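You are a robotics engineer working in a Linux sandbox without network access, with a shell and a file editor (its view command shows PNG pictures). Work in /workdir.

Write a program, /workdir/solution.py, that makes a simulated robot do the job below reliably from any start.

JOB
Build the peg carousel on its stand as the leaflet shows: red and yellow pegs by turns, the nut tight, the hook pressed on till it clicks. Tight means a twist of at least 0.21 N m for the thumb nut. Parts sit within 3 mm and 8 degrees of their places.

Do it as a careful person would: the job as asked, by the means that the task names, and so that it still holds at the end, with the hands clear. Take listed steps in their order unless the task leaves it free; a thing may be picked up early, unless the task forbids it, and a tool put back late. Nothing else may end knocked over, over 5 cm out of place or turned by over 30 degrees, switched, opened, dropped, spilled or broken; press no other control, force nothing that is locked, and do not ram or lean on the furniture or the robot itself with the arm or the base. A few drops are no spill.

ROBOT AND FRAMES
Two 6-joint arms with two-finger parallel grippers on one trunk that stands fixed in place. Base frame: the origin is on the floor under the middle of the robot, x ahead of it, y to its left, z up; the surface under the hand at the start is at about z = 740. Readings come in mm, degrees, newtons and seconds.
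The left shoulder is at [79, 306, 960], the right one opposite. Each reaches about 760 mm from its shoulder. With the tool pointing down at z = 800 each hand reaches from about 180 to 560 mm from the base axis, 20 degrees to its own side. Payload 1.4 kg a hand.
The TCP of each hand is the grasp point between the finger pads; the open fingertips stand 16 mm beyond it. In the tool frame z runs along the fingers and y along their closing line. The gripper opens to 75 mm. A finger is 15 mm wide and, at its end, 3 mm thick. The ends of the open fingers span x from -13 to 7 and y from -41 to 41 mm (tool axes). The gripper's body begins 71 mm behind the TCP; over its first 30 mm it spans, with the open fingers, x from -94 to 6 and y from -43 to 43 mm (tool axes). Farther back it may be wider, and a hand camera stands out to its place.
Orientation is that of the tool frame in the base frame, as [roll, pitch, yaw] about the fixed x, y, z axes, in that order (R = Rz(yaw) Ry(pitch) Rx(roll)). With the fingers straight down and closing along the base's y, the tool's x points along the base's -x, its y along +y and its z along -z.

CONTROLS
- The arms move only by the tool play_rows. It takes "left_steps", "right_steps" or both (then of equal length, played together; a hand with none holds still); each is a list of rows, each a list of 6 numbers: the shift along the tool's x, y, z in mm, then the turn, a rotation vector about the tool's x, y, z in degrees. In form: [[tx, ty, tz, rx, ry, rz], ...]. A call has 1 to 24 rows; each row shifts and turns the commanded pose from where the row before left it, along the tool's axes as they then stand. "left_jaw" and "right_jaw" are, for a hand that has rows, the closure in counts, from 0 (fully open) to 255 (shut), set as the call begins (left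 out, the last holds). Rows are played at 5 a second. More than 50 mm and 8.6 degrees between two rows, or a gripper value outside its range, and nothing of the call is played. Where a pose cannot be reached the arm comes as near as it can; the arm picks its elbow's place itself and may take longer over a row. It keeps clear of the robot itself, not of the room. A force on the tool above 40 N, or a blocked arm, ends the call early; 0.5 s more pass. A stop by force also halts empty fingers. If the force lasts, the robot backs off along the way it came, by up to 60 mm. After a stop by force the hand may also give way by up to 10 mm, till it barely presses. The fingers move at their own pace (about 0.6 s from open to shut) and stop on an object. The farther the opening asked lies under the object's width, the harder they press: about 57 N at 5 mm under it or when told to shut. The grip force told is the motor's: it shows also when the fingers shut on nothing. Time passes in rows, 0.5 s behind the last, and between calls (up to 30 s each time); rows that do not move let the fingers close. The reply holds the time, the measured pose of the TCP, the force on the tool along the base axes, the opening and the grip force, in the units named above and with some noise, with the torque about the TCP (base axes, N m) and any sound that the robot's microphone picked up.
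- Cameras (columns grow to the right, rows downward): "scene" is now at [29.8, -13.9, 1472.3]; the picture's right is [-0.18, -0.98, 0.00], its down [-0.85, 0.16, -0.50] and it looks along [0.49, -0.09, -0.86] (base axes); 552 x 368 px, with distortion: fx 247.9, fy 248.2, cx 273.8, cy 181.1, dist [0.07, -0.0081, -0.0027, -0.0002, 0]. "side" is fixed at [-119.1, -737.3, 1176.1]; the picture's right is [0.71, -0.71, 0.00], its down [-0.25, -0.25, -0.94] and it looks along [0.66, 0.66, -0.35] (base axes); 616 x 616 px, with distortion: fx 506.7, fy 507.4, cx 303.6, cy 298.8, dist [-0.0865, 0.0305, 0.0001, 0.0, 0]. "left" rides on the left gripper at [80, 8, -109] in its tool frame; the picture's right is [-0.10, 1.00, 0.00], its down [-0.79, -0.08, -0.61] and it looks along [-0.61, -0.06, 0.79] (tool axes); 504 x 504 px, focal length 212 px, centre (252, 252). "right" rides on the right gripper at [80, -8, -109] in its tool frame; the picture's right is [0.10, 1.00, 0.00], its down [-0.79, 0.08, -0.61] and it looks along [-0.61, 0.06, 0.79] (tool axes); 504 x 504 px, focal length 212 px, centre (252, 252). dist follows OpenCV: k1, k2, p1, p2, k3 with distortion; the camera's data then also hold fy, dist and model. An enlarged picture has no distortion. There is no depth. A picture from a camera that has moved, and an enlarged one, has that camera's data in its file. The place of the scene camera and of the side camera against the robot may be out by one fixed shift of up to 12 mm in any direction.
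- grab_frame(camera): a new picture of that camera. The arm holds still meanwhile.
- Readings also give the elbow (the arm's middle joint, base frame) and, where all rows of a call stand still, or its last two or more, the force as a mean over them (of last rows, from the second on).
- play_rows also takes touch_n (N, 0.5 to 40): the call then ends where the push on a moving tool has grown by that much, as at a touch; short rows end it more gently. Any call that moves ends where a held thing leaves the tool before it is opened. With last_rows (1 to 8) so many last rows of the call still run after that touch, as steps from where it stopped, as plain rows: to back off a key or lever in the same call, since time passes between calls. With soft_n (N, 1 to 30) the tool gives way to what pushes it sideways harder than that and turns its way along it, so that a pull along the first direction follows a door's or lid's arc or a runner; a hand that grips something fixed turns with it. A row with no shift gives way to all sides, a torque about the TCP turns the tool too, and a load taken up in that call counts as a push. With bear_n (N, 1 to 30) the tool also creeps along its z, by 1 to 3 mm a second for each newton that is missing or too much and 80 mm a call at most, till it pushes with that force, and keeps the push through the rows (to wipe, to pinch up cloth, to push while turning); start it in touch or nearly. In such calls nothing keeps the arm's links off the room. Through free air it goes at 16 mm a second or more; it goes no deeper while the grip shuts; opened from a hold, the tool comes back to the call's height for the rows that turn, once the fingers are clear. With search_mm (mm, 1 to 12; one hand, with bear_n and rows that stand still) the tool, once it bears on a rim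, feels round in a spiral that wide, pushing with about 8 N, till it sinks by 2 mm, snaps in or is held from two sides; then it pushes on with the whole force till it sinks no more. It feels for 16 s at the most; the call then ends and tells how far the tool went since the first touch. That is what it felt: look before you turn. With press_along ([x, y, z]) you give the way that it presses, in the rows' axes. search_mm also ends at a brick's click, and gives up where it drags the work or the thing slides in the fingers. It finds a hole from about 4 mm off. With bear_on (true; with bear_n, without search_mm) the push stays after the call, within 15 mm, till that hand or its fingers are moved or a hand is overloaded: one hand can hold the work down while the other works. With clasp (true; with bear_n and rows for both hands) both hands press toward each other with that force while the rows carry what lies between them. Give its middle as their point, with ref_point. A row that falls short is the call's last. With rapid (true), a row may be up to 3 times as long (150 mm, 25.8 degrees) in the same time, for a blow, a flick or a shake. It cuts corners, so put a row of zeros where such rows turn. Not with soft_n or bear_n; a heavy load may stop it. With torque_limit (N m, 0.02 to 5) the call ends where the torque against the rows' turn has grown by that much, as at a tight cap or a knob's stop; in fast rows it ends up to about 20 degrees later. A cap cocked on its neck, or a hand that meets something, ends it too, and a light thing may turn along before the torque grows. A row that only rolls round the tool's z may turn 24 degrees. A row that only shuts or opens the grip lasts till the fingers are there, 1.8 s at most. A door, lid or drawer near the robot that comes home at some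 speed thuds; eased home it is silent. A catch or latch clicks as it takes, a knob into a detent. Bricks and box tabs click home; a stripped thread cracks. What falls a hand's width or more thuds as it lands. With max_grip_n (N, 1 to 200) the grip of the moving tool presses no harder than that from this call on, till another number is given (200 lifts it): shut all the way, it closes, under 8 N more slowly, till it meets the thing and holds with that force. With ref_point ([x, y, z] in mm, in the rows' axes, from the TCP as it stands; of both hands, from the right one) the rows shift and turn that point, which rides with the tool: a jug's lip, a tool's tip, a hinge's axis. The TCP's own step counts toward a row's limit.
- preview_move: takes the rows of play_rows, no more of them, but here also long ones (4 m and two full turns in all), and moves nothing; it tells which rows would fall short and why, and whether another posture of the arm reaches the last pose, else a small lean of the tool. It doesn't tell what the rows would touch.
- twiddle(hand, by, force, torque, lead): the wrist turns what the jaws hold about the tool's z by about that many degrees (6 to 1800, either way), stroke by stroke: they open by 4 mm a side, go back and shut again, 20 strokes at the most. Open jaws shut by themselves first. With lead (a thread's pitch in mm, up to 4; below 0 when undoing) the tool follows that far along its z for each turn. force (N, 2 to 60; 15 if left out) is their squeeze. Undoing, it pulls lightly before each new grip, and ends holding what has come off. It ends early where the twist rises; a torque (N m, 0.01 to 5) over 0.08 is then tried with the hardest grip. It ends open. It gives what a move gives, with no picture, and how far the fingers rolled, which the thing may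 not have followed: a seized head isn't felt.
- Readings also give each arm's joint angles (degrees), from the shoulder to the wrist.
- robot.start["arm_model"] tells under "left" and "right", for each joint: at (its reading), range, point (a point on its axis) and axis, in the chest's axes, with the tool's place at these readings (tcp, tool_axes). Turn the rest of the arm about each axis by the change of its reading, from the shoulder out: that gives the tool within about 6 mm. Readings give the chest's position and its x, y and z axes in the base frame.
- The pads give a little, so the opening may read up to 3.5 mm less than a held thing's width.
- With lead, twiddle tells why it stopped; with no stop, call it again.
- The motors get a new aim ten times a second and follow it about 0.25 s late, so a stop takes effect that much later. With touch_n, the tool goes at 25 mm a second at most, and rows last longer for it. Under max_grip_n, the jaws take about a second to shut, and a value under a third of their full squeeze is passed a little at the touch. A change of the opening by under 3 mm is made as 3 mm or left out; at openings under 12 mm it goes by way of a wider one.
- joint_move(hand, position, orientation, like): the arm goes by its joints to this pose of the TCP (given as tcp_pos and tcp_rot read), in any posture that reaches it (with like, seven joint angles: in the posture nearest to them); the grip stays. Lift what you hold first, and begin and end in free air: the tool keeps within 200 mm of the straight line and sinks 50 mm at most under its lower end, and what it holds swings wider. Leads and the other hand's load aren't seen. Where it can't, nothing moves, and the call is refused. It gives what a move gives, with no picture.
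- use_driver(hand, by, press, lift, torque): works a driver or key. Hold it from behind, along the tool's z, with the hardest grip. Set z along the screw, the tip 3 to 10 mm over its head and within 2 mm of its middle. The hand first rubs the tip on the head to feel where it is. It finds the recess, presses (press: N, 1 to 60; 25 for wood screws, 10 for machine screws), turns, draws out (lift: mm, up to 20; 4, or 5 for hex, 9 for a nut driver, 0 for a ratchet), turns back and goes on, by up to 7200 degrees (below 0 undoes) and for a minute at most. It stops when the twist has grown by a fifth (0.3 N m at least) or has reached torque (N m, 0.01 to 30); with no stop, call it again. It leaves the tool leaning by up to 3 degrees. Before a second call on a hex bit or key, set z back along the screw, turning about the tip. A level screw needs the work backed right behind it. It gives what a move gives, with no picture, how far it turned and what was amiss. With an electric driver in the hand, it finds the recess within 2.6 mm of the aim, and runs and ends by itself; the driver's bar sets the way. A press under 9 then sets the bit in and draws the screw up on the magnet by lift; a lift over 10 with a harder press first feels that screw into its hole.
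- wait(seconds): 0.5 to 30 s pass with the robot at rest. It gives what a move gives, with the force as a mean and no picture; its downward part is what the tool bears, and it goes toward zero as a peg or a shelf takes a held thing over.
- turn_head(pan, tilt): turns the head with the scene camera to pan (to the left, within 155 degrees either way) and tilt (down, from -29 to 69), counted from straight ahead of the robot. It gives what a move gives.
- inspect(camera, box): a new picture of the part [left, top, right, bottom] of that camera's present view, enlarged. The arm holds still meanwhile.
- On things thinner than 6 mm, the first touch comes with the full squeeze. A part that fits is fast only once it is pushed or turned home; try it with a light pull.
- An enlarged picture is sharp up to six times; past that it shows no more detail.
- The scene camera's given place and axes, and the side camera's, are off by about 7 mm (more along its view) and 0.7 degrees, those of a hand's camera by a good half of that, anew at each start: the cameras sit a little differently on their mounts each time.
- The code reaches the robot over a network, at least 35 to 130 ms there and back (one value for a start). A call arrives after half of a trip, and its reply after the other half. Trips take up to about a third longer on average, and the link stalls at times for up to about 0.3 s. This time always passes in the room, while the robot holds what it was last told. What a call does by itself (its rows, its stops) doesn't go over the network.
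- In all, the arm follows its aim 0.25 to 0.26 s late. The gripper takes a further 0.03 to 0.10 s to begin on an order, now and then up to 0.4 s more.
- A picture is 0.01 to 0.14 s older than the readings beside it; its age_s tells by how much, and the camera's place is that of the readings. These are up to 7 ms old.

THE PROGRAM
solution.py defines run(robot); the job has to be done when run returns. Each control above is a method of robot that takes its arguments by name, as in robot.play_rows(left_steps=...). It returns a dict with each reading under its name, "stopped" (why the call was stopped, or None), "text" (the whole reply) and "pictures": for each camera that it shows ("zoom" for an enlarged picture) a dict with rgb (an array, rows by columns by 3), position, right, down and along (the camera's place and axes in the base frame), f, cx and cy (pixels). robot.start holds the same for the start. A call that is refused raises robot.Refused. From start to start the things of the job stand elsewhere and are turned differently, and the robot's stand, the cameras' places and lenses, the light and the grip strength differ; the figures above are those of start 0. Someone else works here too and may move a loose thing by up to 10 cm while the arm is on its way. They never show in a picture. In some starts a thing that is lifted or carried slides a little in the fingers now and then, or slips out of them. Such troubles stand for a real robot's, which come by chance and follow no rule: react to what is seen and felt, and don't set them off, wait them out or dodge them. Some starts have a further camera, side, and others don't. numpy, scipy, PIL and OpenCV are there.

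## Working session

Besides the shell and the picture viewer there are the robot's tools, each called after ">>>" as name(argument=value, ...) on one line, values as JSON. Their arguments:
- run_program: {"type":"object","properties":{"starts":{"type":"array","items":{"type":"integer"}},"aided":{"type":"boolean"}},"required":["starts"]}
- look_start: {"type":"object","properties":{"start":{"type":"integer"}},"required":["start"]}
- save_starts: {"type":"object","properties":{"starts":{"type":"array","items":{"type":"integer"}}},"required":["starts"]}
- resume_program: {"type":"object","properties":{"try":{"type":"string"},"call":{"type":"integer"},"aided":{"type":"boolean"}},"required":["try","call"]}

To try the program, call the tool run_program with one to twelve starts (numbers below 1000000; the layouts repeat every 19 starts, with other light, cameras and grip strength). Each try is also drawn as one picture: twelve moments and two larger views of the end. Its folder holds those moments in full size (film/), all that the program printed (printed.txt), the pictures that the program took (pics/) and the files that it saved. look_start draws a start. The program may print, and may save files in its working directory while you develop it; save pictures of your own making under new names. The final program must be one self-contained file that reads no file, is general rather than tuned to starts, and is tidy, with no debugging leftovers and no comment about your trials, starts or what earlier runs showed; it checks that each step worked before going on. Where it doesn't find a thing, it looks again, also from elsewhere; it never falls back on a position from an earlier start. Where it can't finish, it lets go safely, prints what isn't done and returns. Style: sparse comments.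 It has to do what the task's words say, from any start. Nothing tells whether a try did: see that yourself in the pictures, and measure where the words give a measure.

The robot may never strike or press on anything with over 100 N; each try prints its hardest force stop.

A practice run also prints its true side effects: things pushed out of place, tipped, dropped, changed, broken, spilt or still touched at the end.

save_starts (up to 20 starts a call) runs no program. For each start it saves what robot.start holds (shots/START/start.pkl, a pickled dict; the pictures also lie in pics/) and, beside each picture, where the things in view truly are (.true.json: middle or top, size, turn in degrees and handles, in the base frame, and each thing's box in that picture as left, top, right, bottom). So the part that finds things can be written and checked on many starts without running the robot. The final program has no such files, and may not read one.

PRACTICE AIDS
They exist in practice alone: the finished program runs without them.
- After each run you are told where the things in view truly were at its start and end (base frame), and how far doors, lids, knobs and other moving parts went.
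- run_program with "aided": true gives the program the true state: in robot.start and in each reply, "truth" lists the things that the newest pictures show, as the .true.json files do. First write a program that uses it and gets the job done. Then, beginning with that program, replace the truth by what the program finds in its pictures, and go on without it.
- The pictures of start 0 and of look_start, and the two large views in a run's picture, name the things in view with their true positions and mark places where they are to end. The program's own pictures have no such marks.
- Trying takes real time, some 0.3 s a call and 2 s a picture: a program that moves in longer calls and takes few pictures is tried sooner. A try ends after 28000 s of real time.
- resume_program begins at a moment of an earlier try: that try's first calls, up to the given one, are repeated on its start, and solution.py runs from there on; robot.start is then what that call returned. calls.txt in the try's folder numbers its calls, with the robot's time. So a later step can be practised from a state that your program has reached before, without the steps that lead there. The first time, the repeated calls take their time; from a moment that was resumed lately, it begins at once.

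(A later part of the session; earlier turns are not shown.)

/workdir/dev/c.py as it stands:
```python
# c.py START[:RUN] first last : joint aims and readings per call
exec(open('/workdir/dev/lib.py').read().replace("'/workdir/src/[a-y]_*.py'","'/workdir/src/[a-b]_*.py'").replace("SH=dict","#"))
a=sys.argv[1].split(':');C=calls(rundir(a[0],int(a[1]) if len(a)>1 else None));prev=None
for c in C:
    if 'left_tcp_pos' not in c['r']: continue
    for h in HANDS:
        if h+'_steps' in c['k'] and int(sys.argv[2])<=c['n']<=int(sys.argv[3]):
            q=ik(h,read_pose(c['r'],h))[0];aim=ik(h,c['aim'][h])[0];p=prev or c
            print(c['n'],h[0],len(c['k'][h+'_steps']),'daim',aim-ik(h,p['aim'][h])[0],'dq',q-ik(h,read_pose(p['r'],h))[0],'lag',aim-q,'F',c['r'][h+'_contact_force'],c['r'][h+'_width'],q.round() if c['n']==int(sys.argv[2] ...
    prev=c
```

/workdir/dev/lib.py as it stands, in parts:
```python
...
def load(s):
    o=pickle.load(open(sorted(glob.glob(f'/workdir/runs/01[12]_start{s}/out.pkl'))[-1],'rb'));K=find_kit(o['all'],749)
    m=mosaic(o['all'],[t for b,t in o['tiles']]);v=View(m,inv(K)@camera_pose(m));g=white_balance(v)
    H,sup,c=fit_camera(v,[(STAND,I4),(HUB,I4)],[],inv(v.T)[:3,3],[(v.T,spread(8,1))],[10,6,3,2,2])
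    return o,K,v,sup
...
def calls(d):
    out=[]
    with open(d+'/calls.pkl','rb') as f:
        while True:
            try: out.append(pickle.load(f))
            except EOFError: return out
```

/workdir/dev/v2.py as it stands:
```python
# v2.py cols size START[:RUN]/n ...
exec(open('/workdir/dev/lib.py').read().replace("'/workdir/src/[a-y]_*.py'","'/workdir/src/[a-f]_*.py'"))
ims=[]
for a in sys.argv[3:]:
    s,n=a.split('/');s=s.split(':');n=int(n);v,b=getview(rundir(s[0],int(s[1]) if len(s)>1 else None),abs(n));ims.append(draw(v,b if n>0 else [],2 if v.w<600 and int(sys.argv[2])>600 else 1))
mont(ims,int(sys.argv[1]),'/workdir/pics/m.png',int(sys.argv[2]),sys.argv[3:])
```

```bash
cd /workdir; export OMP_NUM_THREADS=1; awk '($1>=915 && $1<=936) || ($1>=1340 && $1<=1350)' runs/029_start11/out.txt | cut -c1-200 | head -42; python3 dev/c.py 11 922 936;  python3 dev/c.py 11 1344 1350; python3 dev/v2.py 4 330 11/244 11/245 11/246 11/294 11/295 11/337 11/339 11/340
```

```text
916 1316s look left sup 0.61 0.61 n 576 tries 5 doubt 4 [-3.66  3.42 -1.96  1.07 -0.37 -0.08]  [v244]
917 1316s examine yellow mean 0.10 sup 0.81 0 [-1.27 -5.28 -0.16  0.87  0.1  -0.43]  [v245]
926 1326s relax 
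933 1332s at 0.5 [ 0.27 -0.1  -0.37 -0.14 -0.05  0.02] [ 4.7 -5.6 -0.6] 
934 1332s refit yellow [  0.39   0.01 129.  ] [-0.25 -0.13 -0.    0.06  0.16 -0.8 ]  [v246]
935 1334s TROUBLE the fingers do not get round a yellow 
935 1334s STATE 935 real 2998 
935 1334s travel left 43 -72.0 [ 95. -10. 105.  80.   0.   0.] 
1342 2161s look right sup 0.84 0.84 n 667 tries 5 doubt 4 [-2.37 10.73 -0.14  0.54 -0.26 -0.53]  [v337]
1343 2161s examine yellow mean 0.68 sup 0.75 0 [ 0.15 -0.98 -0.21  1.7   3.36 -0.19]  [v338]
1346 2168s at 0.7 [ 0.22  0.84 -0.39 -0.01  0.12  0.23] [0.2 1.5 2. ] 
1347 2168s refit yellow [  0.87   0.   152.  ] [ 0.4  -0.43 -0.17  0.56 -0.08 -0.02]  [v339]
1348 2169s grip width 20.2 of 21.0 [-0.1   1.32 -0.78 -0.48  0.26  0.29] 
1350 2170s held yellow ['0.85'] [-0.09 -0.15  0.8  -0.35  0.25  0.7 ] 0.85 1.0  [v340]
1350 2170s plan yellow held  right stop 4.8 cpu 0.8 
1350 2170s travel right 27 21.1 [ -3.  30.  93.  58. -61. -98.] 
1350 2170s TROUBLE no free way 
1350 2170s STATE 1350 real 4575 
1350 2170s plan yellow held aside right stop 5.2 cpu 0.4 
1350 2170s travel right 27 21.1 [ -3.  30.  93.  58. -61. -98.] 
1350 2170s TROUBLE no free way 
1350 2170s STATE 1350 real 4579 
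1350 2170s plan yellow held aside right stop 6.4 cpu 0.4 
1350 2170s travel right 27 21.1 [ -3.  30.  93.  58. -61. -98.] 
1350 2170s TROUBLE no free way 
1350 2170s STATE 1350 real 4582 
1350 2170s plan yellow held aside right stop 7.6 cpu 0.5 
1350 2170s travel right 27 21.1 [ -3.  30.  93.  58. -61. -98.] 
1350 2170s TROUBLE no free way 
1350 2170s STATE 1350 real 4586 
1350 2170s plan yellow held aside right stop 8.8 cpu 0.4 
1350 2170s travel right 27 21.1 [ -3.  30.  93.  58. -61. -98.] 
1350 2170s TROUBLE no free way 
1350 2170s STATE 1350 real 4590 
1350 2170s plan yellow held aside right stop 8.2 cpu 0.4 
1350 2170s travel right 55 21.1 [ -5.  67.  54.  57. -37.  85.] 
1350 2170s TROUBLE no free way 
1350 2170s STATE 1350 real 4596 
1350 2170s plan yellow held aside right stop 8.1 cpu 0.5 
1350 2170s travel right 56 21.1 [ -2.  64.  60.  54. -37.  86.] 
1350 2170s TROUBLE no free way 
1350 2170s STATE 1350 real 4601 
922 l 1 daim [ 0.11 -1.51  0.78  1.43  0.13  0.07] dq [-0.09 -0.11  0.86  0.4  -0.03  0.07] lag [-0.09 -0.72 -0.04  0.72 -0.2  -0.15] F [2.3, -4.2, -1.0] 40.3 [-53.  59.  53.  41.  18.  35.]
923 l 1 daim [ 0.06 -0.26 -0.43 -0.29  0.07  0.05] dq [ 0.11 -0.08 -0.36  0.39 -0.08 -0.01] lag [-0.14 -0.89 -0.11  0.04 -0.05 -0.09] F [7.4, -8.8, -0.8] 40.3 
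924 l 1 daim [ 0.03 -0.08 -0.17 -0.56  0.03  0.03] dq [-0.05  0.13 -0.21  0.15  0.1   0.06] lag [-0.06 -1.1  -0.08 -0.67 -0.12 -0.12] F [0.1, 0.5, -1.5] 40.3 
925 l 1 daim [ 0.02  0.42 -0.16 -0.12  0.03  0.04] dq [-0.05 -0.12  0.36 -0.66 -0.05 -0.1 ] lag [ 0.02 -0.55 -0.6  -0.14 -0.03  0.02] F [-1.1, 1.4, -0.3] 40.3 
926 l 1 daim [ 0.01 -0.16  0.89  0.85  0.02 -0.  ] dq [ 0.02 -0.05  1.08 -0.09  0.05  0.08] lag [ 0.01 -0.66 -0.8   0.8  -0.07 -0.06] F [-1.3, -0.8, -1.4] 40.3 
929 l 1 daim [ 0.   -0.92 -0.83 -0.38  0.   -0.  ] dq [ 0.   -0.2  -0.84  0.1  -0.04 -0.05] lag [-0.01 -0.81  0.15 -0.64  0.01  0.04] F [3.5, -5.0, 0.2] 40.3 
930 l 1 daim [ 0.   -0.03 -0.42  0.27  0.   -0.01] dq [ 0.06 -0.08 -0.15 -0.17 -0.01 -0.  ] lag [-0.06 -0.77 -0.13 -0.2   0.02  0.04] F [-2.8, 3.8, -2.0] 40.3 
931 l 1 daim [ 0.    0.31  0.5   0.86 -0.   -0.  ] dq [-0.01  0.11  0.09  0.47  0.03  0.05] lag [-0.04 -0.56  0.28  0.19 -0.01 -0.01] F [6.3, -6.7, -0.6] 40.3 
932 l 1 daim [ 0.    1.25 -0.62 -0.68 -0.    0.01] dq [-0.03  0.06  0.13 -0.14  0.07 -0.01] lag [-0.02  0.62 -0.47 -0.35 -0.09 -0.  ] F [-4.1, 4.5, -0.3] 40.3 
933 l 1 daim [ 0.31 -1.28 -0.18 -0.13  0.02 -0.01] dq [ 0.18 -0.16  0.07 -0.45 -0.02 -0.03] lag [ 0.11 -0.5  -0.72 -0.04 -0.05  0.01] F [4.7, -5.6, -0.6] 40.3 
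935 l 7 daim [ 1.98 -8.62  5.59  4.97  1.29  2.23] dq [ 1.83 -7.7   4.24  4.5   0.79  1.64] lag [ 0.26 -1.42  0.63  0.44  0.45  0.6 ] F [5.9, -8.7, -0.9] 40.3 
936 l 24 daim [145.9  -58.82  47.13  34.31 -19.72 -37.32] dq [ 76.47 -41.74  24.    24.84  -9.83 -18.97] lag [ 69.69 -18.49  23.76   9.91  -9.44 -17.75] F [5.2, 2.0, 3.6] 40.3 
1344 r 1 daim [0. 0. 0. 0. 0. 0.] dq [ 0.11  0.23 -0.04  0.01  0.06  0.03] lag [ 0.11  0.48  0.02 -0.36  0.5  -0.42] F [0.1, -0.2, 0.3] 30.1 [ 59.  28. 129.  27.  35. -79.]
1345 r 4 daim [-6.64 -1.69  4.06 -8.33 -4.26 -8.26] dq [-6.28 -0.76  3.97 -8.18 -2.99 -8.27] lag [-0.25 -0.44  0.11 -0.51 -0.77 -0.41] F [0.6, 5.7, -4.0] 30.1 
1346 r 7 daim [-3.38  6.21  1.06 -8.28 -0.2  -4.04] dq [-3.4   5.26  0.84 -8.38 -0.29 -4.33] lag [-0.23  0.51  0.33 -0.4  -0.68 -0.12] F [0.2, 1.5, 2.0] 30.1 
1348 r 1 daim [0. 0. 0. 0. 0. 0.] dq [-0.06 -0.05  0.07 -0.17 -0.11 -0.12] lag [-0.17  0.56  0.26 -0.23 -0.58  0.01] F [-0.6, 1.4, 0.7] 20.2 
1349 r 6 daim [ 4.97 -2.78 -5.12  9.55 -0.09  5.47] dq [ 4.67 -1.35 -4.05  8.28 -0.19  5.25] lag [ 0.13 -0.86 -0.82  1.04 -0.48  0.23] F [1.5, 0.0, -3.5] 20.2 
```

View /workdir/pics/m.png

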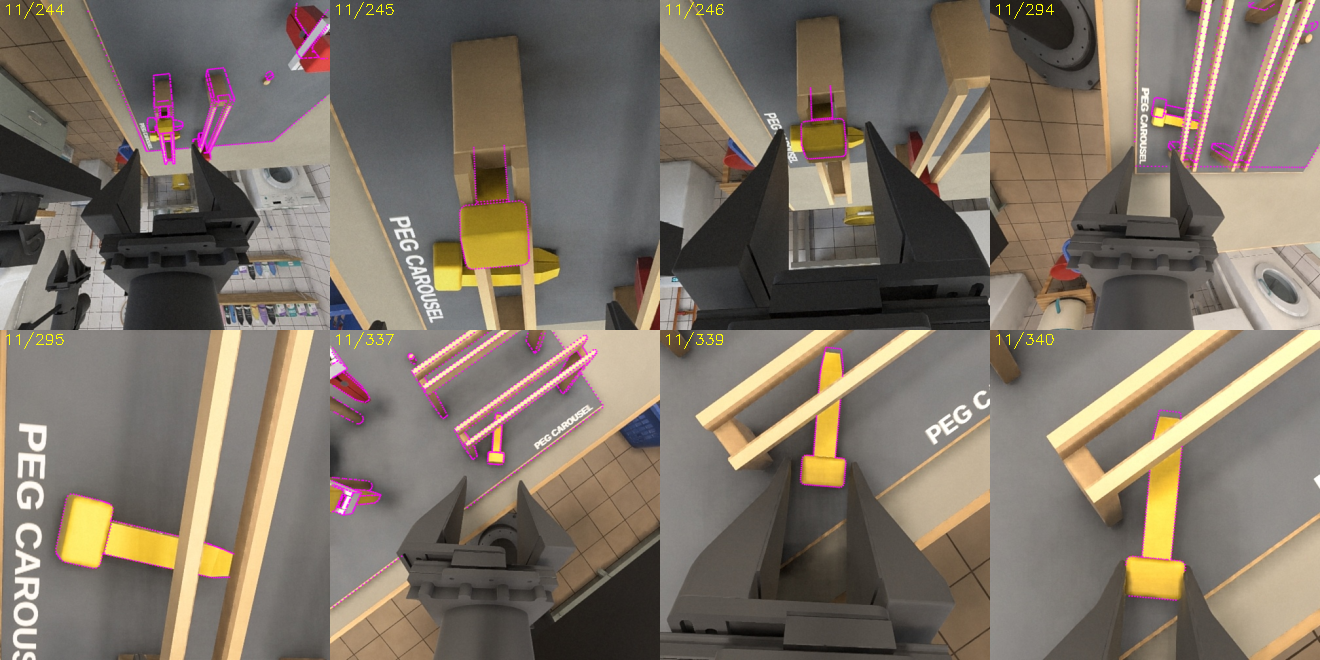

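```bash
cd /workdir; export OMP_NUM_THREADS=1; cat > dev/tr.py <<'E'
# tr.py START[:RUN] name... : when do things truly move
import pickle,sys,glob,numpy as np
a=sys.argv[1].split(':');d=sorted(glob.glob(f'/workdir/runs/{"%03d"%int(a[1]) if len(a)>1 else "*"}_start{a[0]}'))[-1]
last={}
with open(d+'/calls.pkl','rb') as f:
    while True:
        try:c=pickle.load(f)
        except EOFError: break
        if c['name'] not in('inspect','grab_frame'): continue
        for x in c['r'].get('truth') or []:
            if any(k in x['name'] for k in sys.argv[2:]):
                p=[v for k,v in x.items() if k.startswith(('middle','top'))][0];t=[v for k,v in x.items() if k.startswith('turn')]
                if x['name'] not in last or np.abs(np.array(p)-last[x['name']][0]).max()>1.5: print(c['n'],x['name'],p,t,'last seen',last.get(x['name'],[0,0])[1]);last[x['name']]=[np.array(p),0]
                last[x['name']][1]=c['n']
E
python3 dev/tr.py 11 swivel board | tail -8; for s in 0 3 4 6 9 12 17 8 10 13; do echo $s; python3 dev/tr.py $s board "carousel hub"| head -5; done; python3 dev/c.py 11 914 921
```

```text
0
3
4
6
9
12
17
8
10
13
914 l 1 daim [0. 0. 0. 0. 0. 0.] dq [-0.04  0.03 -0.07  0.11 -0.   -0.06] lag [-0.15  0.63  0.27 -0.55  0.37 -0.32] F [0.7, 0.5, 0.8] 55.4 [-43.  13. 111.  13.  23. -19.]
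915 l 14 daim [ -8.81  38.07 -54.88  32.74  -4.98  55.55] dq [ -8.66  37.86 -54.19  31.64  -4.26  54.67] lag [-0.3   0.83 -0.42  0.55 -0.35  0.56] F [-4.5, 4.4, -1.3] 55.4 
918 l 1 daim [0. 0. 0. 0. 0. 0.] dq [-0.01  0.05 -0.1   0.06 -0.01 -0.01] lag [-0.29  0.79 -0.31  0.5  -0.34  0.58] F [-0.6, 2.2, -0.1] 40.3 
919 l 4 daim [-0.53  3.35 -1.17 -2.94  0.15  0.42] dq [-0.57  3.43 -1.3  -1.96 -0.07  0.59] lag [-0.24  0.7  -0.18 -0.49 -0.12  0.4 ] F [-6.7, 8.8, -0.4] 40.3 
920 l 7 daim [-0.98  4.78 -2.91 -2.1  -0.66 -1.99] dq [-0.96  4.3  -2.09 -2.16 -0.36 -1.04] lag [-0.26  1.18 -1.   -0.43 -0.41 -0.55] F [-2.8, 3.6, -0.5] 40.3 
921 l 1 daim [ 0.17  0.24 -0.21 -0.31  0.18  0.23] dq [ 0.18  0.73 -1.25 -0.42  0.13 -0.17] lag [-0.28  0.68  0.03 -0.32 -0.36 -0.15] F [4.0, -4.2, 0.0] 40.3 Traceback (most recent call last):
  File "/workdir/dev/tr.py", line 12, in <module>
    p=[v for k,v in x.items() if k.startswith(('middle','top'))][0];t=[v for k,v in x.items() if k.startswith('turn')]
      ~~~~~~~~~~~~~~~~~~~~~~~~~~~~~~~~~~~~~~~~~~~~~~~~~~~~~~~~~~^^^
IndexError: list index out of range
Traceback (most recent call last):
  File "/workdir/dev/tr.py", line 12, in <module>
    p=[v for k,v in x.items() if k.startswith(('middle','top'))][0];t=[v for k,v in x.items() if k.startswith('turn')]
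      ~~~~~~~~~~~~~~~~~~~~~~~~~~~~~~~~~~~~~~~~~~~~~~~~~~~~~~~~~~^^^
IndexError: list index out of range
Traceback (most recent call last):
  File "/workdir/dev/tr.py", line 12, in <module>
    p=[v for k,v in x.items() if k.startswith(('middle','top'))][0];t=[v for k,v in x.items() if k.startswith('turn')]
      ~~~~~~~~~~~~~~~~~~~~~~~~~~~~~~~~~~~~~~~~~~~~~~~~~~~~~~~~~~^^^
IndexError: list index out of range
Traceback (most recent call last):
  File "/workdir/dev/tr.py", line 12, in <module>
    p=[v for k,v in x.items() if k.startswith(('middle','top'))][0];t=[v for k,v in x.items() if k.startswith('turn')]
      ~~~~~~~~~~~~~~~~~~~~~~~~~~~~~~~~~~~~~~~~~~~~~~~~~~~~~~~~~~^^^
IndexError: list index out of range
Traceback (most recent call last):
  File "/workdir/dev/tr.py", line 12, in <module>
    p=[v for k,v in x.items() if k.startswith(('middle','top'))][0];t=[v for k,v in x.items() if k.startswith('turn')]
      ~~~~~~~~~~~~~~~~~~~~~~~~~~~~~~~~~~~~~~~~~~~~~~~~~~~~~~~~~~^^^
IndexError: list index out of range
Traceback (most recent call last):
  File "/workdir/dev/tr.py", line 12, in <module>
    p=[v for k,v in x.items() if k.startswith(('middle','top'))][0];t=[v for k,v in x.items() if k.startswith('turn')]
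      ~~~~~~~~~~~~~~~~~~~~~~~~~~~~~~~~~~~~~~~~~~~~~~~~~~~~~~~~~~^^^
IndexError: list index out of range
Traceback (most recent call last):
  File "/workdir/dev/tr.py", line 12, in <module>
    p=[v for k,v in x.items() if k.startswith(('middle','top'))][0];t=[v for k,v in x.items() if k.startswith('turn')]
      ~~~~~~~~~~~~~~~~~~~~~~~~~~~~~~~~~~~~~~~~~~~~~~~~~~~~~~~~~~^^^
IndexError: list index out of range
Traceback (most recent call last):
  File "/workdir/dev/tr.py", line 12, in <module>
    p=[v for k,v in x.items() if k.startswith(('middle','top'))][0];t=[v for k,v in x.items() if k.startswith('turn')]
      ~~~~~~~~~~~~~~~~~~~~~~~~~~~~~~~~~~~~~~~~~~~~~~~~~~~~~~~~~~^^^
IndexError: list index out of range
Traceback (most recent call last):
  File "/workdir/dev/tr.py", line 12, in <module>
    p=[v for k,v in x.items() if k.startswith(('middle','top'))][0];t=[v for k,v in x.items() if k.startswith('turn')]
      ~~~~~~~~~~~~~~~~~~~~~~~~~~~~~~~~~~~~~~~~~~~~~~~~~~~~~~~~~~^^^
IndexError: list index out of range
Traceback (most recent call last):
  File "/workdir/dev/tr.py", line 12, in <module>
    p=[v for k,v in x.items() if k.startswith(('middle','top'))][0];t=[v for k,v in x.items() if k.startswith('turn')]
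      ~~~~~~~~~~~~~~~~~~~~~~~~~~~~~~~~~~~~~~~~~~~~~~~~~~~~~~~~~~^^^
IndexError: list index out of range
Traceback (most recent call last):
  File "/workdir/dev/tr.py", line 12, in <module>
    p=[v for k,v in x.items() if k.startswith(('middle','top'))][0];t=[v for k,v in x.items() if k.startswith('turn')]
      ~~~~~~~~~~~~~~~~~~~~~~~~~~~~~~~~~~~~~~~~~~~~~~~~~~~~~~~~~~^^^
IndexError: list index out of range
```

```bash
cd /workdir; export OMP_NUM_THREADS=1; python3 - <<'E'
import pickle
f=open('runs/029_start11/calls.pkl','rb')
for _ in range(917): c=pickle.load(f)
for x in c['r']['truth'][:3]: print(x)
print([x['name'] for x in c['r']['truth']])
E
```

```text
{'name': 'carousel arm', 'centre': [580.0, 78.0, 811.0], 'size': [119.0, 22.0, 22.0], 'yaw': 29.0, 'tilt': 0, 'foot_top_z': [800.0, 822.0]}
{'name': 'carousel arm', 'centre': [512.0, 118.0, 811.0], 'size': [119.0, 22.0, 22.0], 'yaw': 90.0, 'tilt': 0, 'foot_top_z': [800.0, 822.0]}
{'name': 'carousel arm', 'centre': [578.0, -1.0, 811.0], 'size': [119.0, 22.0, 22.0], 'yaw': -32.0, 'tilt': 0, 'foot_top_z': [800.0, 822.0]}
['carousel arm', 'carousel arm', 'carousel arm', 'carousel arm', 'carousel arm', 'carousel arm', 'hub cover', 'red hanging peg', 'red hanging peg', 'red hanging peg', 'yellow hanging peg', 'yellow hanging peg', 'yellow hanging peg', 'thumb nut', 'swivel hook', 'carousel hub']
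```

```bash
cd /workdir; export OMP_NUM_THREADS=1; sed -i "s/k.startswith(('middle','top'))/k.startswith(('centre','top'))/; s/k.startswith('turn')/k in('yaw','tilt')/" dev/tr.py; python3 dev/tr.py 11 board "carousel hub"| tail -8; for s in 0 3 4 6 9 12 17 8 10 13; do echo $s; python3 dev/tr.py $s board "carousel hub"| tail -n +2 | head -5; done
```

```text
21 carousel hub [510.0, 50.0, 828.0] [-90.0, 0] last seen 0
84 grey work board [490.0, 50.0, 775.0] [-90.0, 0] last seen 0
892 carousel hub [511.0, 44.0, 831.0] [-91.0, 0] last seen 887
894 carousel hub [511.0, 40.0, 828.0] [-91.0, 0] last seen 892
964 grey work board [491.0, 39.0, 775.0] [-89.0, 0] last seen 787
0
46 grey work board [540.0, -100.0, 775.0] [-90.0, 0] last seen 0
163 green work board [600.0, 115.0, 524.0] [-90.0, 0] last seen 0
324 carousel hub [560.0, -100.0, 826.0] [-90.0, 0] last seen 319
330 carousel hub [560.0, -100.0, 828.0] [-90.0, 0] last seen 328
334 carousel hub [560.0, -100.0, 825.0] [-90.0, 0] last seen 331
3
43 grey work board [490.0, 0.0, 775.0] [-90.0, 0] last seen 0
4
88 grey work board [490.0, 50.0, 775.0] [-90.0, 0] last seen 0
188 carousel hub [510.0, 50.0, 826.0] [-90.0, 0] last seen 175
191 carousel hub [510.0, 50.0, 828.0] [-90.0, 0] last seen 189
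320 carousel hub [511.0, 50.0, 826.0] [-90.0, 0] last seen 317
323 carousel hub [511.0, 50.0, 828.0] [-90.0, 0] last seen 321
6
53 grey work board [490.0, 50.0, 775.0] [-90.0, 0] last seen 0
105 carousel hub [510.0, 50.0, 826.0] [-90.0, 0] last seen 92
108 carousel hub [510.0, 50.0, 828.0] [-90.0, 0] last seen 106
191 carousel hub [510.0, 50.0, 826.0] [-90.0, 0] last seen 182
196 carousel hub [510.0, 50.0, 828.0] [-90.0, 0] last seen 192
9
98 grey work board [540.0, 0.0, 775.0] [-90.0, 0] last seen 0
12
52 grey work board [540.0, 0.0, 775.0] [-90.0, 0] last seen 0
17
47 grey work board [390.0, 250.0, 775.0] [-90.0, 0] last seen 0
242 carousel hub [410.0, 251.0, 826.0] [-90.0, 0] last seen 234
245 carousel hub [410.0, 250.0, 828.0] [-90.0, 0] last seen 243
252 carousel hub [410.0, 250.0, 826.0] [-90.0, 0] last seen 246
255 carousel hub [410.0, 250.0, 828.0] [-90.0, 0] last seen 253
8
78 grey work board [490.0, -100.0, 775.0] [-90.0, 0] last seen 0
123 green work board [550.0, 115.0, 524.0] [-90.0, 0] last seen 0
244 carousel hub [510.0, -100.0, 826.0] [-90.0, 0] last seen 238
247 carousel hub [510.0, -100.0, 828.0] [-91.0, 0] last seen 245
252 carousel hub [510.0, -100.0, 826.0] [-91.0, 0] last seen 248
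10
48 grey work board [490.0, -50.0, 775.0] [-90.0, 0] last seen 0
148 carousel hub [510.0, -50.0, 826.0] [-90.0, 0] last seen 146
152 carousel hub [510.0, -50.0, 828.0] [-90.0, 0] last seen 149
13
48 grey work board [490.0, 100.0, 775.0] [-90.0, 0] last seen 0
136 green work board [550.0, 315.0, 524.0] [-90.0, 0] last seen 0
```

```bash
cd /workdir; export OMP_NUM_THREADS=1; awk '($1>=868 && $1<=915)' runs/029_start11/out.txt | cut -c1-230; python3 dev/c.py 11 884 900
```

```text
871 1241s anchor 0.82 [-0.3  -0.24 -0.03  0.05  0.04  0.22] ('0.82 1.0', array([-2.04,  0.67,  1.74])) ('0.81 1.0', array([ 0.11,  0.64, -1.51])) 
871 1241s held red ['0.84'] [ 0.67  0.27 -0.27  0.29 -0.59  0.05] 0.80 1.0 0.89 1.0  [v227] [v228]
871 1241s enter ('red', 150) left 0.4 q2 57 [0.63 0.77] [ 0.06  0.15 -0.43] [ 0.24 -2.04 39.48] [ 0.68 -1.73 39.51 -0.1  -0.58 -0.54] [1.2 1.1 1.2] 
872 1244s down [-1.26 -0.52 11.44 -0.13  0.26  0.18] [-1.4  0.3  1.9] 
876 1247s anchor 0.79 [-0.45 -0.31  0.01  0.02 -0.01  0.32] ('0.78 1.0', array([-2.54,  0.26,  1.65])) ('0.81 1.0', array([ 0.12,  1.08, -1.  ])) 
876 1247s sits ('red', 150) 0.94 [-0.92 -0.65 -0.63 -0.26  0.22  0.48]  [v229] [v230]
876 1247s STATE 876 real 2813 
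876 1247s plan yellow [-124. -320.   37.]  right stop 4.3 cpu 1.6 
876 1247s plan red [ -54. -320.   37.]  right stop 5.1 cpu 1.0 
876 1247s plan yellow [-127. -273.   12.]  left take inf cpu 0.1 
876 1247s travel left 20 -43.8 [ 95. -10. 105.  80.   0.   0.] 
878 1256s travel right 32 -74.6 [-29.  38. 103.  60. -41.  52.] 
881 1264s look right sup 0.86 0.86 n 740 tries 0 doubt 4 [ 2.74  0.16  0.4   0.08 -0.57 -0.24]  [v231]
882 1264s examine yellow mean 0.67 sup 0.67 0 [-0.55  0.38  0.65 -0.08  0.3   0.68]  [v232]
886 1270s at 0.6 [-0.44  0.41 -0.5   0.13  0.14  0.04] [-0.5  0.  -1.1] 
887 1270s refit yellow [ 0.59  0.01 99.  ] [-0.01 -0.05  0.23 -0.01 -0.03 -0.24]  [v233]
888 1272s grip width 21.8 of 21.0 [-0.44  0.54 -0.53  0.15  0.17  0.34] 
889 1275s relax 
892 1276s held yellow ['0.62'] [-2.13  0.13  0.26 -0.3   4.43  0.58] 0.62 1.0  [v234]
892 1276s plan yellow held  right stop 4.6 cpu 1.3 
892 1276s travel right 17 -59.6 [ -2.  18. 118.  43. -42.  85.] 
894 1282s held yellow ['0.76'] [-0.8  -0.05  0.75  0.16  2.35 -0.47] 0.76 1.0  [v235]
896 1284s look right sup 0.74 0.74 n 1137 tries 1 doubt 4 [-2.4   7.06  2.19  0.38  0.04 -0.1 ]  [v236]
896 1284s watch left 2.3 1.9 [ 0.46 -0.77 -0.44] 280.0 [ 0.05  0.04 -1.  ] 
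896 1284s travel left 32 -77.0 [-42.  13. 111.  13.  22. -19.] 
899 1292s look left sup 0.85 0.85 n 1093 tries 5 doubt 4 [-2.31 14.97 -2.58  0.63 -0.41 -0.28]  [v237]
901 1292s held yellow ['0.90'] [-1.52  1.27  2.28 -0.7   1.67  0.02] 0.89 1.0 0.92 0.9  [v238] [v239]
907 1299s held yellow ['0.86'] [-0.31  0.58  0.07 -0.04 -0.31 -0.15] 0.83 1.0 0.88 1.0  [v240] [v241]
907 1299s enter None left 0.8 q2 119 [0.93 0.38] [ 0.28  0.72 -0.1 ] [ 0.78 -0.19 42.32] [ 1.51 -0.76 42.03 -0.36 -0.02  0.2 ] [-0.3 -0.6  2.1] 
908 1302s down [ 0.64 -0.01  8.28  0.14  0.08 -0.05] [0.7 0.8 1.5] 
912 1305s sits None 0.57 [ 0.67  1.09 -1.56 -0.49 -0.02 -0.11]  [v242] [v243]
912 1305s STATE 912 real 2958 
912 1305s plan yellow [-125. -210.   38.]  left fit 2.0 cpu 0.2 
912 1305s travel right 21 -72.0 [-95. -10. 105.  80.   0.   0.] 
914 1313s travel left 13 -53.5 [-51.  51.  57.  45.  18.  35.] 
884 r 4 daim [ 3.59  1.04  3.23 -5.26  0.27  2.63] dq [ 2.91  0.56  3.64 -5.38 -0.06  2.51] lag [ 0.36  1.03  0.01 -0.5  -0.29  0.39] F [-0.8, -0.4, 1.4] 41.1 [-26.  39. 107.  55. -41.  55.]
885 r 7 daim [ 3.27  1.29  3.9  -7.67 -1.49  3.88] dq [ 3.36  1.74  3.59 -7.6  -1.21  3.83] lag [ 0.28  0.57  0.32 -0.57 -0.57  0.44] F [-2.5, 0.6, 2.8] 41.1 
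886 r 1 daim [-0.18 -1.66 -0.9   0.25  0.25 -0.19] dq [ 0.04 -0.27 -0.   -0.01 -0.02  0.07] lag [ 0.06 -0.81 -0.58 -0.31 -0.31  0.18] F [-0.5, 0.0, -1.1] 41.1 
888 r 1 daim [0. 0. 0. 0. 0. 0.] dq [ 0.02  0.04 -0.1   0.13  0.03 -0.11] lag [ 0.04 -0.85 -0.48 -0.44 -0.33  0.29] F [-1.1, -0.8, -0.5] 21.8 
889 r 13 daim [-0.08 -8.78 -2.39 11.96  0.14 -0.1 ] dq [ 0.79 -5.97 -1.16  5.04  3.5   1.44] lag [-0.82 -3.66 -1.71  6.48 -3.69 -1.25] F [2.6, 4.4, -15.3] 21.8 
893 r 18 daim [ 20.15 -15.82   9.4   -9.93  -4.54  25.73] dq [ 19.09 -18.17   8.21  -4.56  -7.19  24.24] lag [ 0.35  0.8   0.43 -0.61 -0.77  0.32] F [-0.9, -0.8, 1.0] 20.2 
895 r 4 daim [ 0.8   1.24  1.89 -4.12  3.5   1.7 ] dq [ 0.64  1.29  2.34 -4.3   1.98  1.5 ] lag [ 0.51  0.75 -0.02 -0.43  0.76  0.51] F [0.9, -0.4, 1.0] 20.2 
897 l 24 daim [-138.09   23.38    6.99  -67.38   22.95  -20.04] dq [-115.39   19.07    5.4   -55.61   18.7   -16.65] lag [-22.76   4.26   1.67 -11.78   4.18  -3.41] F [-0.5, 1.2, 2.4] 15.4 
898 l 9 daim [0. 0. 0. 0. 0. 0.] dq [-22.48   3.53   1.28 -11.25   3.76  -2.98] lag [-0.28  0.73  0.39 -0.53  0.43 -0.43] F [1.5, 0.3, 1.3] 15.4 
```

```bash
cd /workdir; export OMP_NUM_THREADS=1; cat runs/029_start*/out.txt | grep " grip width" | awk '{print $7, $5}' | sort -n | awk '{a[$1]=a[$1]" "$2} END{for(k in a) print k":"a[k]}' | sort -n | cut -c1-420
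cat > dev/ends.py <<'E'
# ends.py RUN : end errors relative to the hub, from the last truth
import pickle,sys,glob,numpy as np
np.set_printoptions(precision=1,suppress=True,linewidth=170)
for d in sorted(glob.glob(f'/workdir/runs/{int(sys.argv[1]):03d}_start*')):
    with open(d+'/calls.pkl','rb') as f:
        T=None
        while True:
            try:c=pickle.load(f)
            except EOFError: break
            if c['name']=='inspect' and len(c['r'].get('truth') or [])>=15: T=c['r']['truth']
    if not T: continue
    g=lambda k:[x for x in T if k in x['name']]
    hub=np.mean([x['centre'][:2] for x in g('thumb')+g('swivel')+g('cover')],0)
    out=[]
    for k,R in(('arm',78.5),('peg',122.7)):
        P=np.array([x['centre'][:2] for x in g(k)])-hub;a=np.degrees(np.arctan2(P[:,1],P[:,0]));o=np.argsort(a);a=a[o];e=(a-30+30)%60-30
        out.append(np.radians(e)*R)
    print(d[-8:],'arms',out[0],'pegs',out[1],'mean yaw %.1f'%np.degrees(out[1].mean()/122.7),'worst %.1f'%np.abs(out[1]-out[1].mean()).max(),[x['yaw'] for x in g('carousel hub')])
E
python3 dev/ends.py 29; grep -E "sits \('arm'|down|enter \('arm" runs/029_start0/out.txt | head -30 | cut -c1-200
```

```text
7.3: 6.2 6.3 6.4 6.4
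7.6: 7.3 7.8 8.1
8.0: 6.1
10.0: 8.9 9.0 9.0 9.0 9.2 9.2 9.3 9.3 9.3 9.4 9.5 9.6 9.6 9.6
12.0: 0.0 10.8 10.8 11.0 11.0 11.0 11.0 11.0 11.0 11.1 11.1 11.1 11.1 11.1 11.1 11.1 11.1 11.1 11.1 11.1 11.1 11.1 11.1 11.1 11.1 11.1 11.2 11.2 11.2 11.2 11.2 11.2 11.2 11.2 11.2 11.2 11.2 11.2 11.2 11.2 11.2 11.2 11.2 11.2 11.2 11.2 11.2 11.2 11.2 11.2 11.2 11.2 11.2 11.2 11.2 11.2 11.2 11.2 11.2 11.2 11.2 11.2 11.2 11.2 11.2 11.2 11.2 11.2 11.2 11.2 11.2 11.2 11.2 11.2 11.2 11.2 11.2 11.2 11.2 11.2 11.2 11.2 11.2 
16.0: 14.3 16.0
16.2: 10.3 11.0 11.1 11.2 11.2 11.2 11.3 13.9 14.3 14.5 14.5 14.6 14.6 14.7 15.1 6.8
17.0: 15.8 15.8 16.0 16.0 16.1 16.1 16.1 16.1 16.1 16.1 16.1 16.1 16.2 16.2 16.2 16.2 16.2 16.2 16.2 16.2 16.2 16.2 16.2 16.2 16.2 16.2 16.2 16.2 16.2 16.2 16.2 16.2 16.2 16.2 16.2 16.2 16.2 16.2 16.2 16.2 16.2 16.3 16.3 16.3 16.3 16.3 16.3 16.3 16.3 16.3 16.3 16.3 16.4 16.4 16.4 16.4 16.4 16.5 16.5 16.5 16.5 16.5 16.5 16.5 16.5 16.5 16.5 16.5
20.0: 18.8 18.9 18.9 19.0 19.1 19.1 19.1 19.2 19.2 19.2 19.2 19.2
21.0: 0.0 20.0 20.0 20.0 20.1 20.1 20.1 20.1 20.1 20.1 20.1 20.1 20.2 20.2 20.2 20.2 20.2 20.2 20.2 20.2 20.2 20.2 20.2 20.2 20.2 20.3 20.4 20.4 20.5 20.5 20.5 21.7 21.8 21.8
29.0: 27.0 27.4 27.5 27.6 27.6 27.7 27.8 27.9 27.9 27.9 27.9 27.9 28.0 28.0 28.1 28.1
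30.0: 28.2 28.3 28.3 28.3 28.3 28.4 28.5 28.6 28.8 28.9 29.0 29.0
46.0: 45.2 45.4
9_start0 arms [-1.9 -1.  -3.1 -1.3 -1.  -0.9] pegs [-3.2 -1.  -4.3 -0.4 -1.  -1. ] mean yaw -0.8 worst 2.5 []
_start10 arms [-1.3 -0.3 -0.8 -0.1 -0.7 -0.5] pegs [-2.2 -0.3 -0.9 -0.5 -0.7 -1.4] mean yaw -0.5 worst 1.2 []
_start11 arms [ 0.2 -2.3 -1.9 -1.1 -0.7  1. ] pegs [ -0.3 -53.1  -4.3  -0.2  -0.7   0.5] mean yaw -4.5 worst 43.4 []
_start12 arms [-1.6 -3.  -3.4 -1.1 -2.  -0.6] pegs [-2.9 -3.  -5.1 -0.7 -2.  -0.2] mean yaw -1.1 worst 2.8 []
_start13 arms [-0.2 -1.  -0.6 -1.6 -1.  -2. ] pegs [ 0.2 -1.  -1.6 -0.7  0.  -2.9] mean yaw -0.5 worst 1.9 []
_start17 arms [-0.5  0.  -0.4  0.1  0.  -0.9] pegs [ 0.4  0.   0.1  0.8  0.  -0.5] mean yaw 0.1 worst 0.7 []
9_start3 arms [ 0.6 -1.   0.2  0.6  1.   1.1] pegs [ 1.6 -2.   0.7  1.6  2.   2. ] mean yaw 0.5 worst 2.9 []
9_start4 arms [-1.6 -3.  -1.1 -0.2 -1.   0.2] pegs [-1.2 -5.  -1.  -0.7  0.   0.7] mean yaw -0.6 worst 3.8 []
9_start6 arms [-0.5 -2.  -1.7  0.1  0.  -2.3] pegs [ 0.4 -1.  -2.6 -0.4 -1.  -3.2] mean yaw -0.6 worst 1.9 []
9_start7 arms [-5.3 -7.3 -6.6 -5.9 -5.7 -7.6] pegs [ -8.8 -58.8 -55.6 -10.2  -8.5 -12.9] mean yaw -12.1 worst 33.0 []
9_start8 arms [-1.1  1.  -2.  -1.6 -2.  -2.5] pegs [-0.7  1.  -4.6 -2.5 -3.  -2.9] mean yaw -1.0 worst 3.1 []
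9_start9 arms [-0.2 -1.  -2.  -0.2 -1.  -0.6] pegs [ 0.2 -2.  -2.9  0.2 -1.  -0.7] mean yaw -0.5 worst 1.9 []
68 123s down [-0.55  0.94  0.61  0.12  0.19 -0.1 ] [ 0.4 -0.8  1.4] 
103 179s down [-0.29 -0.24  7.66 -0.02  0.11 -0.02] [-0.5  0.   1.7] 
224 376s enter ('arm', 30) left 2.5 q2 56 [0.93 0.37] [2.29 0.23 0.4 ] [-0.02  0.14 -0.85] [-0.25 -0.53  1.82 -1.58  1.68  0.41] [-8.  -4.   2.5] 
225 379s down [ 1.16  0.28  0.54 -0.28 -0.17  0.26] [6.2 3.3 1.1] 
229 382s sits ('arm', 30) 0.70 [ 0.18  0.07 -0.46 -0.71  0.23  0.36]  [v065] [v066]
267 438s enter ('arm', 330) left 0.5 q2 38 [0.96 0.29] [-0.12 -0.03 -0.63] [-0.09  0.04  0.39] [ 0.43 -0.3   1.39  0.12  1.93 -0.04] [-8.6 -4.2  1.3] 
268 441s down [ 0.84 -0.61  0.49 -0.13  0.1  -0.11] [-0.6 -0.8 -0.2] 
272 444s sits ('arm', 330) 0.73 [ 0.5  -0.62 -0.77 -0.47  0.55 -0.18]  [v078] [v079]
325 544s enter ('arm', 270) left 0.9 q2 47 [0.97 0.23] [-0.47 -0.1  -1.1 ] [ 1.84 -3.55  6.45] [ 2.37 -3.48  7.19  0.22  0.01  0.24] [-3.7 -2.1  7. ] 
328 549s down [ 5.25 -0.64  9.96  0.29 -0.96 -0.34] [ 4.7 -0.3  0. ] 
335 559s enter ('arm', 270) left 0.7 q2 46 [0.97 0.23] [0.61 0.02 0.22] [ 1.71 -2.49  6.03] [ 2.53 -2.35  7.33  0.53 -0.07  0.24] [-6.3 -0.5  0.4] 
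338 565s down [ 4.71 -0.43 10.23  1.25 -0.16 -0.46] [ 8.5 -0.3  0.7] 
347 576s enter ('arm', 270) left 0.9 q2 47 [0.97 0.23] [-0.89  0.07 -0.09] [ 1.04 -4.19  5.68] [ 0.76 -2.92 10.3   1.52  0.87  1.27] [-6.6 -1.3  5.3] 
361 592s enter ('arm', 270) left 0.9 q2 47 [0.97 0.23] [-0.48  0.2  -0.6 ] [ 2.65 -4.64  5.81] [ 3.21 -2.93  9.92  1.2   0.18 -0.4 ] [-7.3 -1.2  2.1] 
377 610s enter ('arm', 270) left 0.9 q2 45 [0.97 0.23] [-0.8  -0.05  0.16] [ 3.51 -2.98  6.42] [ 3.41 -2.81  9.98  0.47  0.79 -0.08] [-12.2  -1.5   2.9] 
388 624s enter ('arm', 270) left 0.5 q2 46 [0.97 0.23] [ 0.28 -0.04  0.6 ] [-1.09 -1.76 -1.6 ] [-0.36 -0.49 -0.26  0.2   0.88  0.34] [-8.4  0.3  0.4] 
389 627s down [-0.   -0.37 -0.67  0.    0.19 -0.2 ] [ 8.4 -0.4  3.2] 
393 630s sits ('arm', 270) 0.83 [-0.83 -0.31 -0.4   0.19  2.62 -0.37]  [v121] [v122]
465 757s enter ('arm', 90) left 0.9 q2 45 [0.89 0.46] [-0.72 -0.31 -0.66] [-0.64  0.36 -0.44] [-0.01  0.02  1.61 -1.65  0.78  0.13] [-10.4  -3.2   1.4] 
466 759s down [ 0.41  0.65  0.96  0.27 -0.13 -0.12] [6.9 2.9 0.8] 
470 762s sits ('arm', 90) 0.78 [-0.49 -0.01 -0.19 -0.07  2.06  0.24]  [v143] [v144]
535 857s enter ('arm', 150) left 0.9 q2 78 [ 0.77 -0.64] [0.47 0.04 1.08] [-2.54  0.49 -1.68] [-0.99 -0.16 -0.05 -0.   -0.26 -0.21] [-4.5  3.9  3.8] 
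536 859s down [-0.8  -0.36 -0.06  0.15 -0.04 -0.17] [-2.6  2.   1. ] 
540 862s sits ('arm', 150) 0.78 [-0.75 -0.4  -0.2  -2.12  1.29  0.27]  [v163] [v164]
657 1040s enter ('arm', 210) left 0.8 q2 68 [0.94 0.34] [-0.55  0.09 -0.87] [ 0.94 -1.06  7.52] [ 2.35 -0.73 10.48  0.96 -1.28 -0.18] [-5.9 -1.5  4.3] 
673 1052s enter ('arm', 210) left 0.8 q2 65 [0.94 0.34] [ 0.36 -0.07 -0.9 ] [-1.17 -0.61  0.11] [-1.   -0.06  0.56  0.07 -0.16  0.2 ] [-3.5 -1.4  0.1] 
674 1054s down [-0.6   0.11 -0.12 -0.02  0.2  -0.1 ] [-4.9 -0.5  0.8] 
678 1057s sits ('arm', 210) 0.85 [-0.4   0.38 -0.    1.78  1.02 -0.2 ]  [v200] [v201]
735 1133s down [ 1.01  0.32  0.74  0.05 -0.02 -0.06] [-2.1  0.2  3.3] 
784 1194s down [-0.14  0.02  9.1  -0.27  0.99 -0.02] [6.  1.1 4.6] 
```

```bash
cd /workdir; cat src/c_model.py; ls start0 start0/pics; cat start0/pics/000_scene.json | head -c 1500
```

```text
# ---------------------------------------------------------------- the kit (mm)
# Kit frame: on the mat's top under the stud, x toward the leaflet, z up.

TABLE_Z, MAT_X, MAT_Y = -9.0, (-185.9, 141.8), (-387.5, 387.5)
HUB_TOP, STUD_TOP, SOCKET_RADIUS = 61.5, 111.5, 29.0
RACK_X, RACK_Y, RACK_TOP = (-55.0, -125.0), (-355.0, -185.0), 55.7
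SPOKES = [30 + 60 * k for k in range(6)]
HEX = 1 / np.cos(np.pi / 6)


def make_stand():
    wood = [lathe([(49.5 * HEX, 36), (49.5 * HEX, 45.5)], 6), lathe([(25, 0), (25, 36)]),
            lathe([(3.55, 0), (3.55, 7.1)], 12, at=(20, -200))]
    for a in SPOKES:
        wood += [lathe([(7, 0), (7, 61)], 20, at=(rot(EZ, a) @ EX * 92)[:2]),
                 block((44.4, 49.5), (-17, 17), (45.5, 53.5)) @ rot(EZ, a).T]
    wood += [block((-154.5, 115), (y - 4, y + 4), (0, 12.9)) for y in (240.1, 295.1)]
    for x in RACK_X:
        wood += [block((x + s * 6.7, x + s * 11), RACK_Y, (47.3, RACK_TOP)) for s in (-1, 1)]
        wood += [block((x - 10.6, x + 10.6), (y, y + s * 8), (0, 47.3)) for y, s in zip(RACK_Y, (1, -1))]
    return Shape([Solid(p, WOOD) for p in wood], [(rectangle(MAT_X, MAT_Y, 0), MAT)], step=2, halo=0)


def make_hub():
    sockets = [(rectangle((20.8, 37.2), (-4.2, 4.2), HUB_TOP) @ rot(EZ, a).T, PLAIN) for a in SPOKES]
    stud = lathe([(4.9, HUB_TOP), (4.9, STUD_TOP - 1.3), (3.9, STUD_TOP)])
    return Shape([Solid(lathe([(43 * HEX, 45.5), (43 * HEX, HUB_TOP)], 6), TEAL), Solid(stud, WHITE, crease=60)],
                 sockets, step=1, halo=0)


def make_arm():
    """x runs from the tab's middle to the eye, z = 0 is the bar's underside."""
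    tab = np.r_[block((-7.7, 7.7), (-3.9, 3.9), (-9.6, 0)), rectangle((-6.9, 6.9), (-3.1, 3.1), -10.4)]
    return Shape([Solid(rounded_block((-10, 82.6), (-6, 6), (0, 11.6), 0.8), WHITE, crease=50),
                  Solid(tab, WHITE, crease=50), Solid(block((104.8, 109), (-6, 6), (0, 8)), WHITE),
                  *(Solid(block((80, 109), (s * 6, s * 10.8), (0, 8)), WHITE) for s in (-1, 1))], step=1)


def make_peg(colour):
    """z = 0 is the head's underside; the legs are wide along x."""
    legs = np.concatenate([rectangle((-a, a), (-b, b), z) for a, b, z in
                           ((8.5, 5, 0), (8.5, 5, -20), (7.5, 5, -40.5), (3.6, 3.6, -50.2))])
    return Shape([Solid(rounded_block((-8.5, 8.5), (-10.5, 10.5), (0, 14), 1.7), colour, crease=50),
                  Solid(legs, colour)], step=1)


def make_cover():
    return Shape([Solid(lathe([(46, 0), (46, 3.2)], 48), TEAL), Solid(lathe([(15, 3.2), (15, 15.3)], 32), TEAL)],
                 [(circle(5.4, 15.3), PLAIN)], step=1)


def make_nut():
    return Shape([Solid(lathe([(14.5, 0), (14.5, 10.7)], 48), BLACK)], [(circle(6.14, 10.7), PLAIN)], step=0.7)


def make_hook():
    a = np.radians(np.linspace(-50, 200, 11))
    path = np.r_[[[0, 22.5], [0, 29.3]], np.c_[19.8 * np.cos(a), 55.1 + 19.8 * np.sin(a)]]
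    return Shape([Solid(lathe([(10, 0), (10, 17.5), (5, 22.5)]), TEAL)] + wire(path, 3.65, TEAL),
                 [(circle(5.4, 0)[::-1], PLAIN)], step=1)


STAND, HUB = make_stand(), make_hub()
SHAPES = {'arm': make_arm(), 'red': make_peg(RED), 'yellow': make_peg(YELLOW), 'cover': make_cover(),
          'nut': make_nut(), 'hook': make_hook()}


# ---------------------------------------------------------------- the gripper (tool frame)

def make_finger(side):
    """One finger with its pad at y = 0."""
    rows = [(TIP, 7, -5, 0, 2.8), (-11, 6.7, -28, 0.4, 7.8), (-41, 6.5, -64, 5, 20.5)]
    rings = [rectangle((a, b), (side * c, side * d), z) for z, a, b, c, d in rows]
    rings.append(block((6.5, -94), (side * 5, side * 25), (-49, -62)))
    return Shape([Solid(np.r_[a, b], DARK, drawn=n < 2) for n, (a, b) in enumerate(zip(rings, rings[1:]))], halo=1.5)


TIP = 15.6
FINGERS = {side: make_finger(side) for side in (-1, 1)}
PALM = Shape([Solid(block((-90, 7), (-43, 43), (-86, -59)), DARK),
              Solid(lathe([(32, -215), (32, -86)], 12, at=(-44, 0)), DARK)], halo=1.5)
CAMERA = Shape([Solid(block((-13, 13), (-21, 21), (-28, 0)) @ rot(EY, -37.6).T + [80, 0, -109], DARK),
                Solid(np.r_[block((-20, -10), (-14, 14), (-135, -105)), block((85, 95), (-14, 14), (-140, -118))], DARK)], halo=3)


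def gripper_bodies(T, width):
    return [(PALM, T)] + [(FINGERS[s], T @ pose(None, [0, s * width / 2, 0])) for s in (-1, 1)]
start0:
pics

start0/pics:
000_left.json
000_left.png
000_right.json
000_right.png
000_scene.json
000_scene.png
000_side.json
000_side.png
{"position": [29.8, -13.9, 1472.3], "right": [-0.1806, -0.9836, 0.0], "down": [-0.8503, 0.1561, -0.5026], "along": [0.4944, -0.0908, -0.8645], "f": 247.9, "cx": 273.8, "cy": 181.1, "fy": 248.2, "dist": [0.07, -0.0081, -0.0027, -0.0002, 0], "model": "radial", "age_s": 0.045}
```

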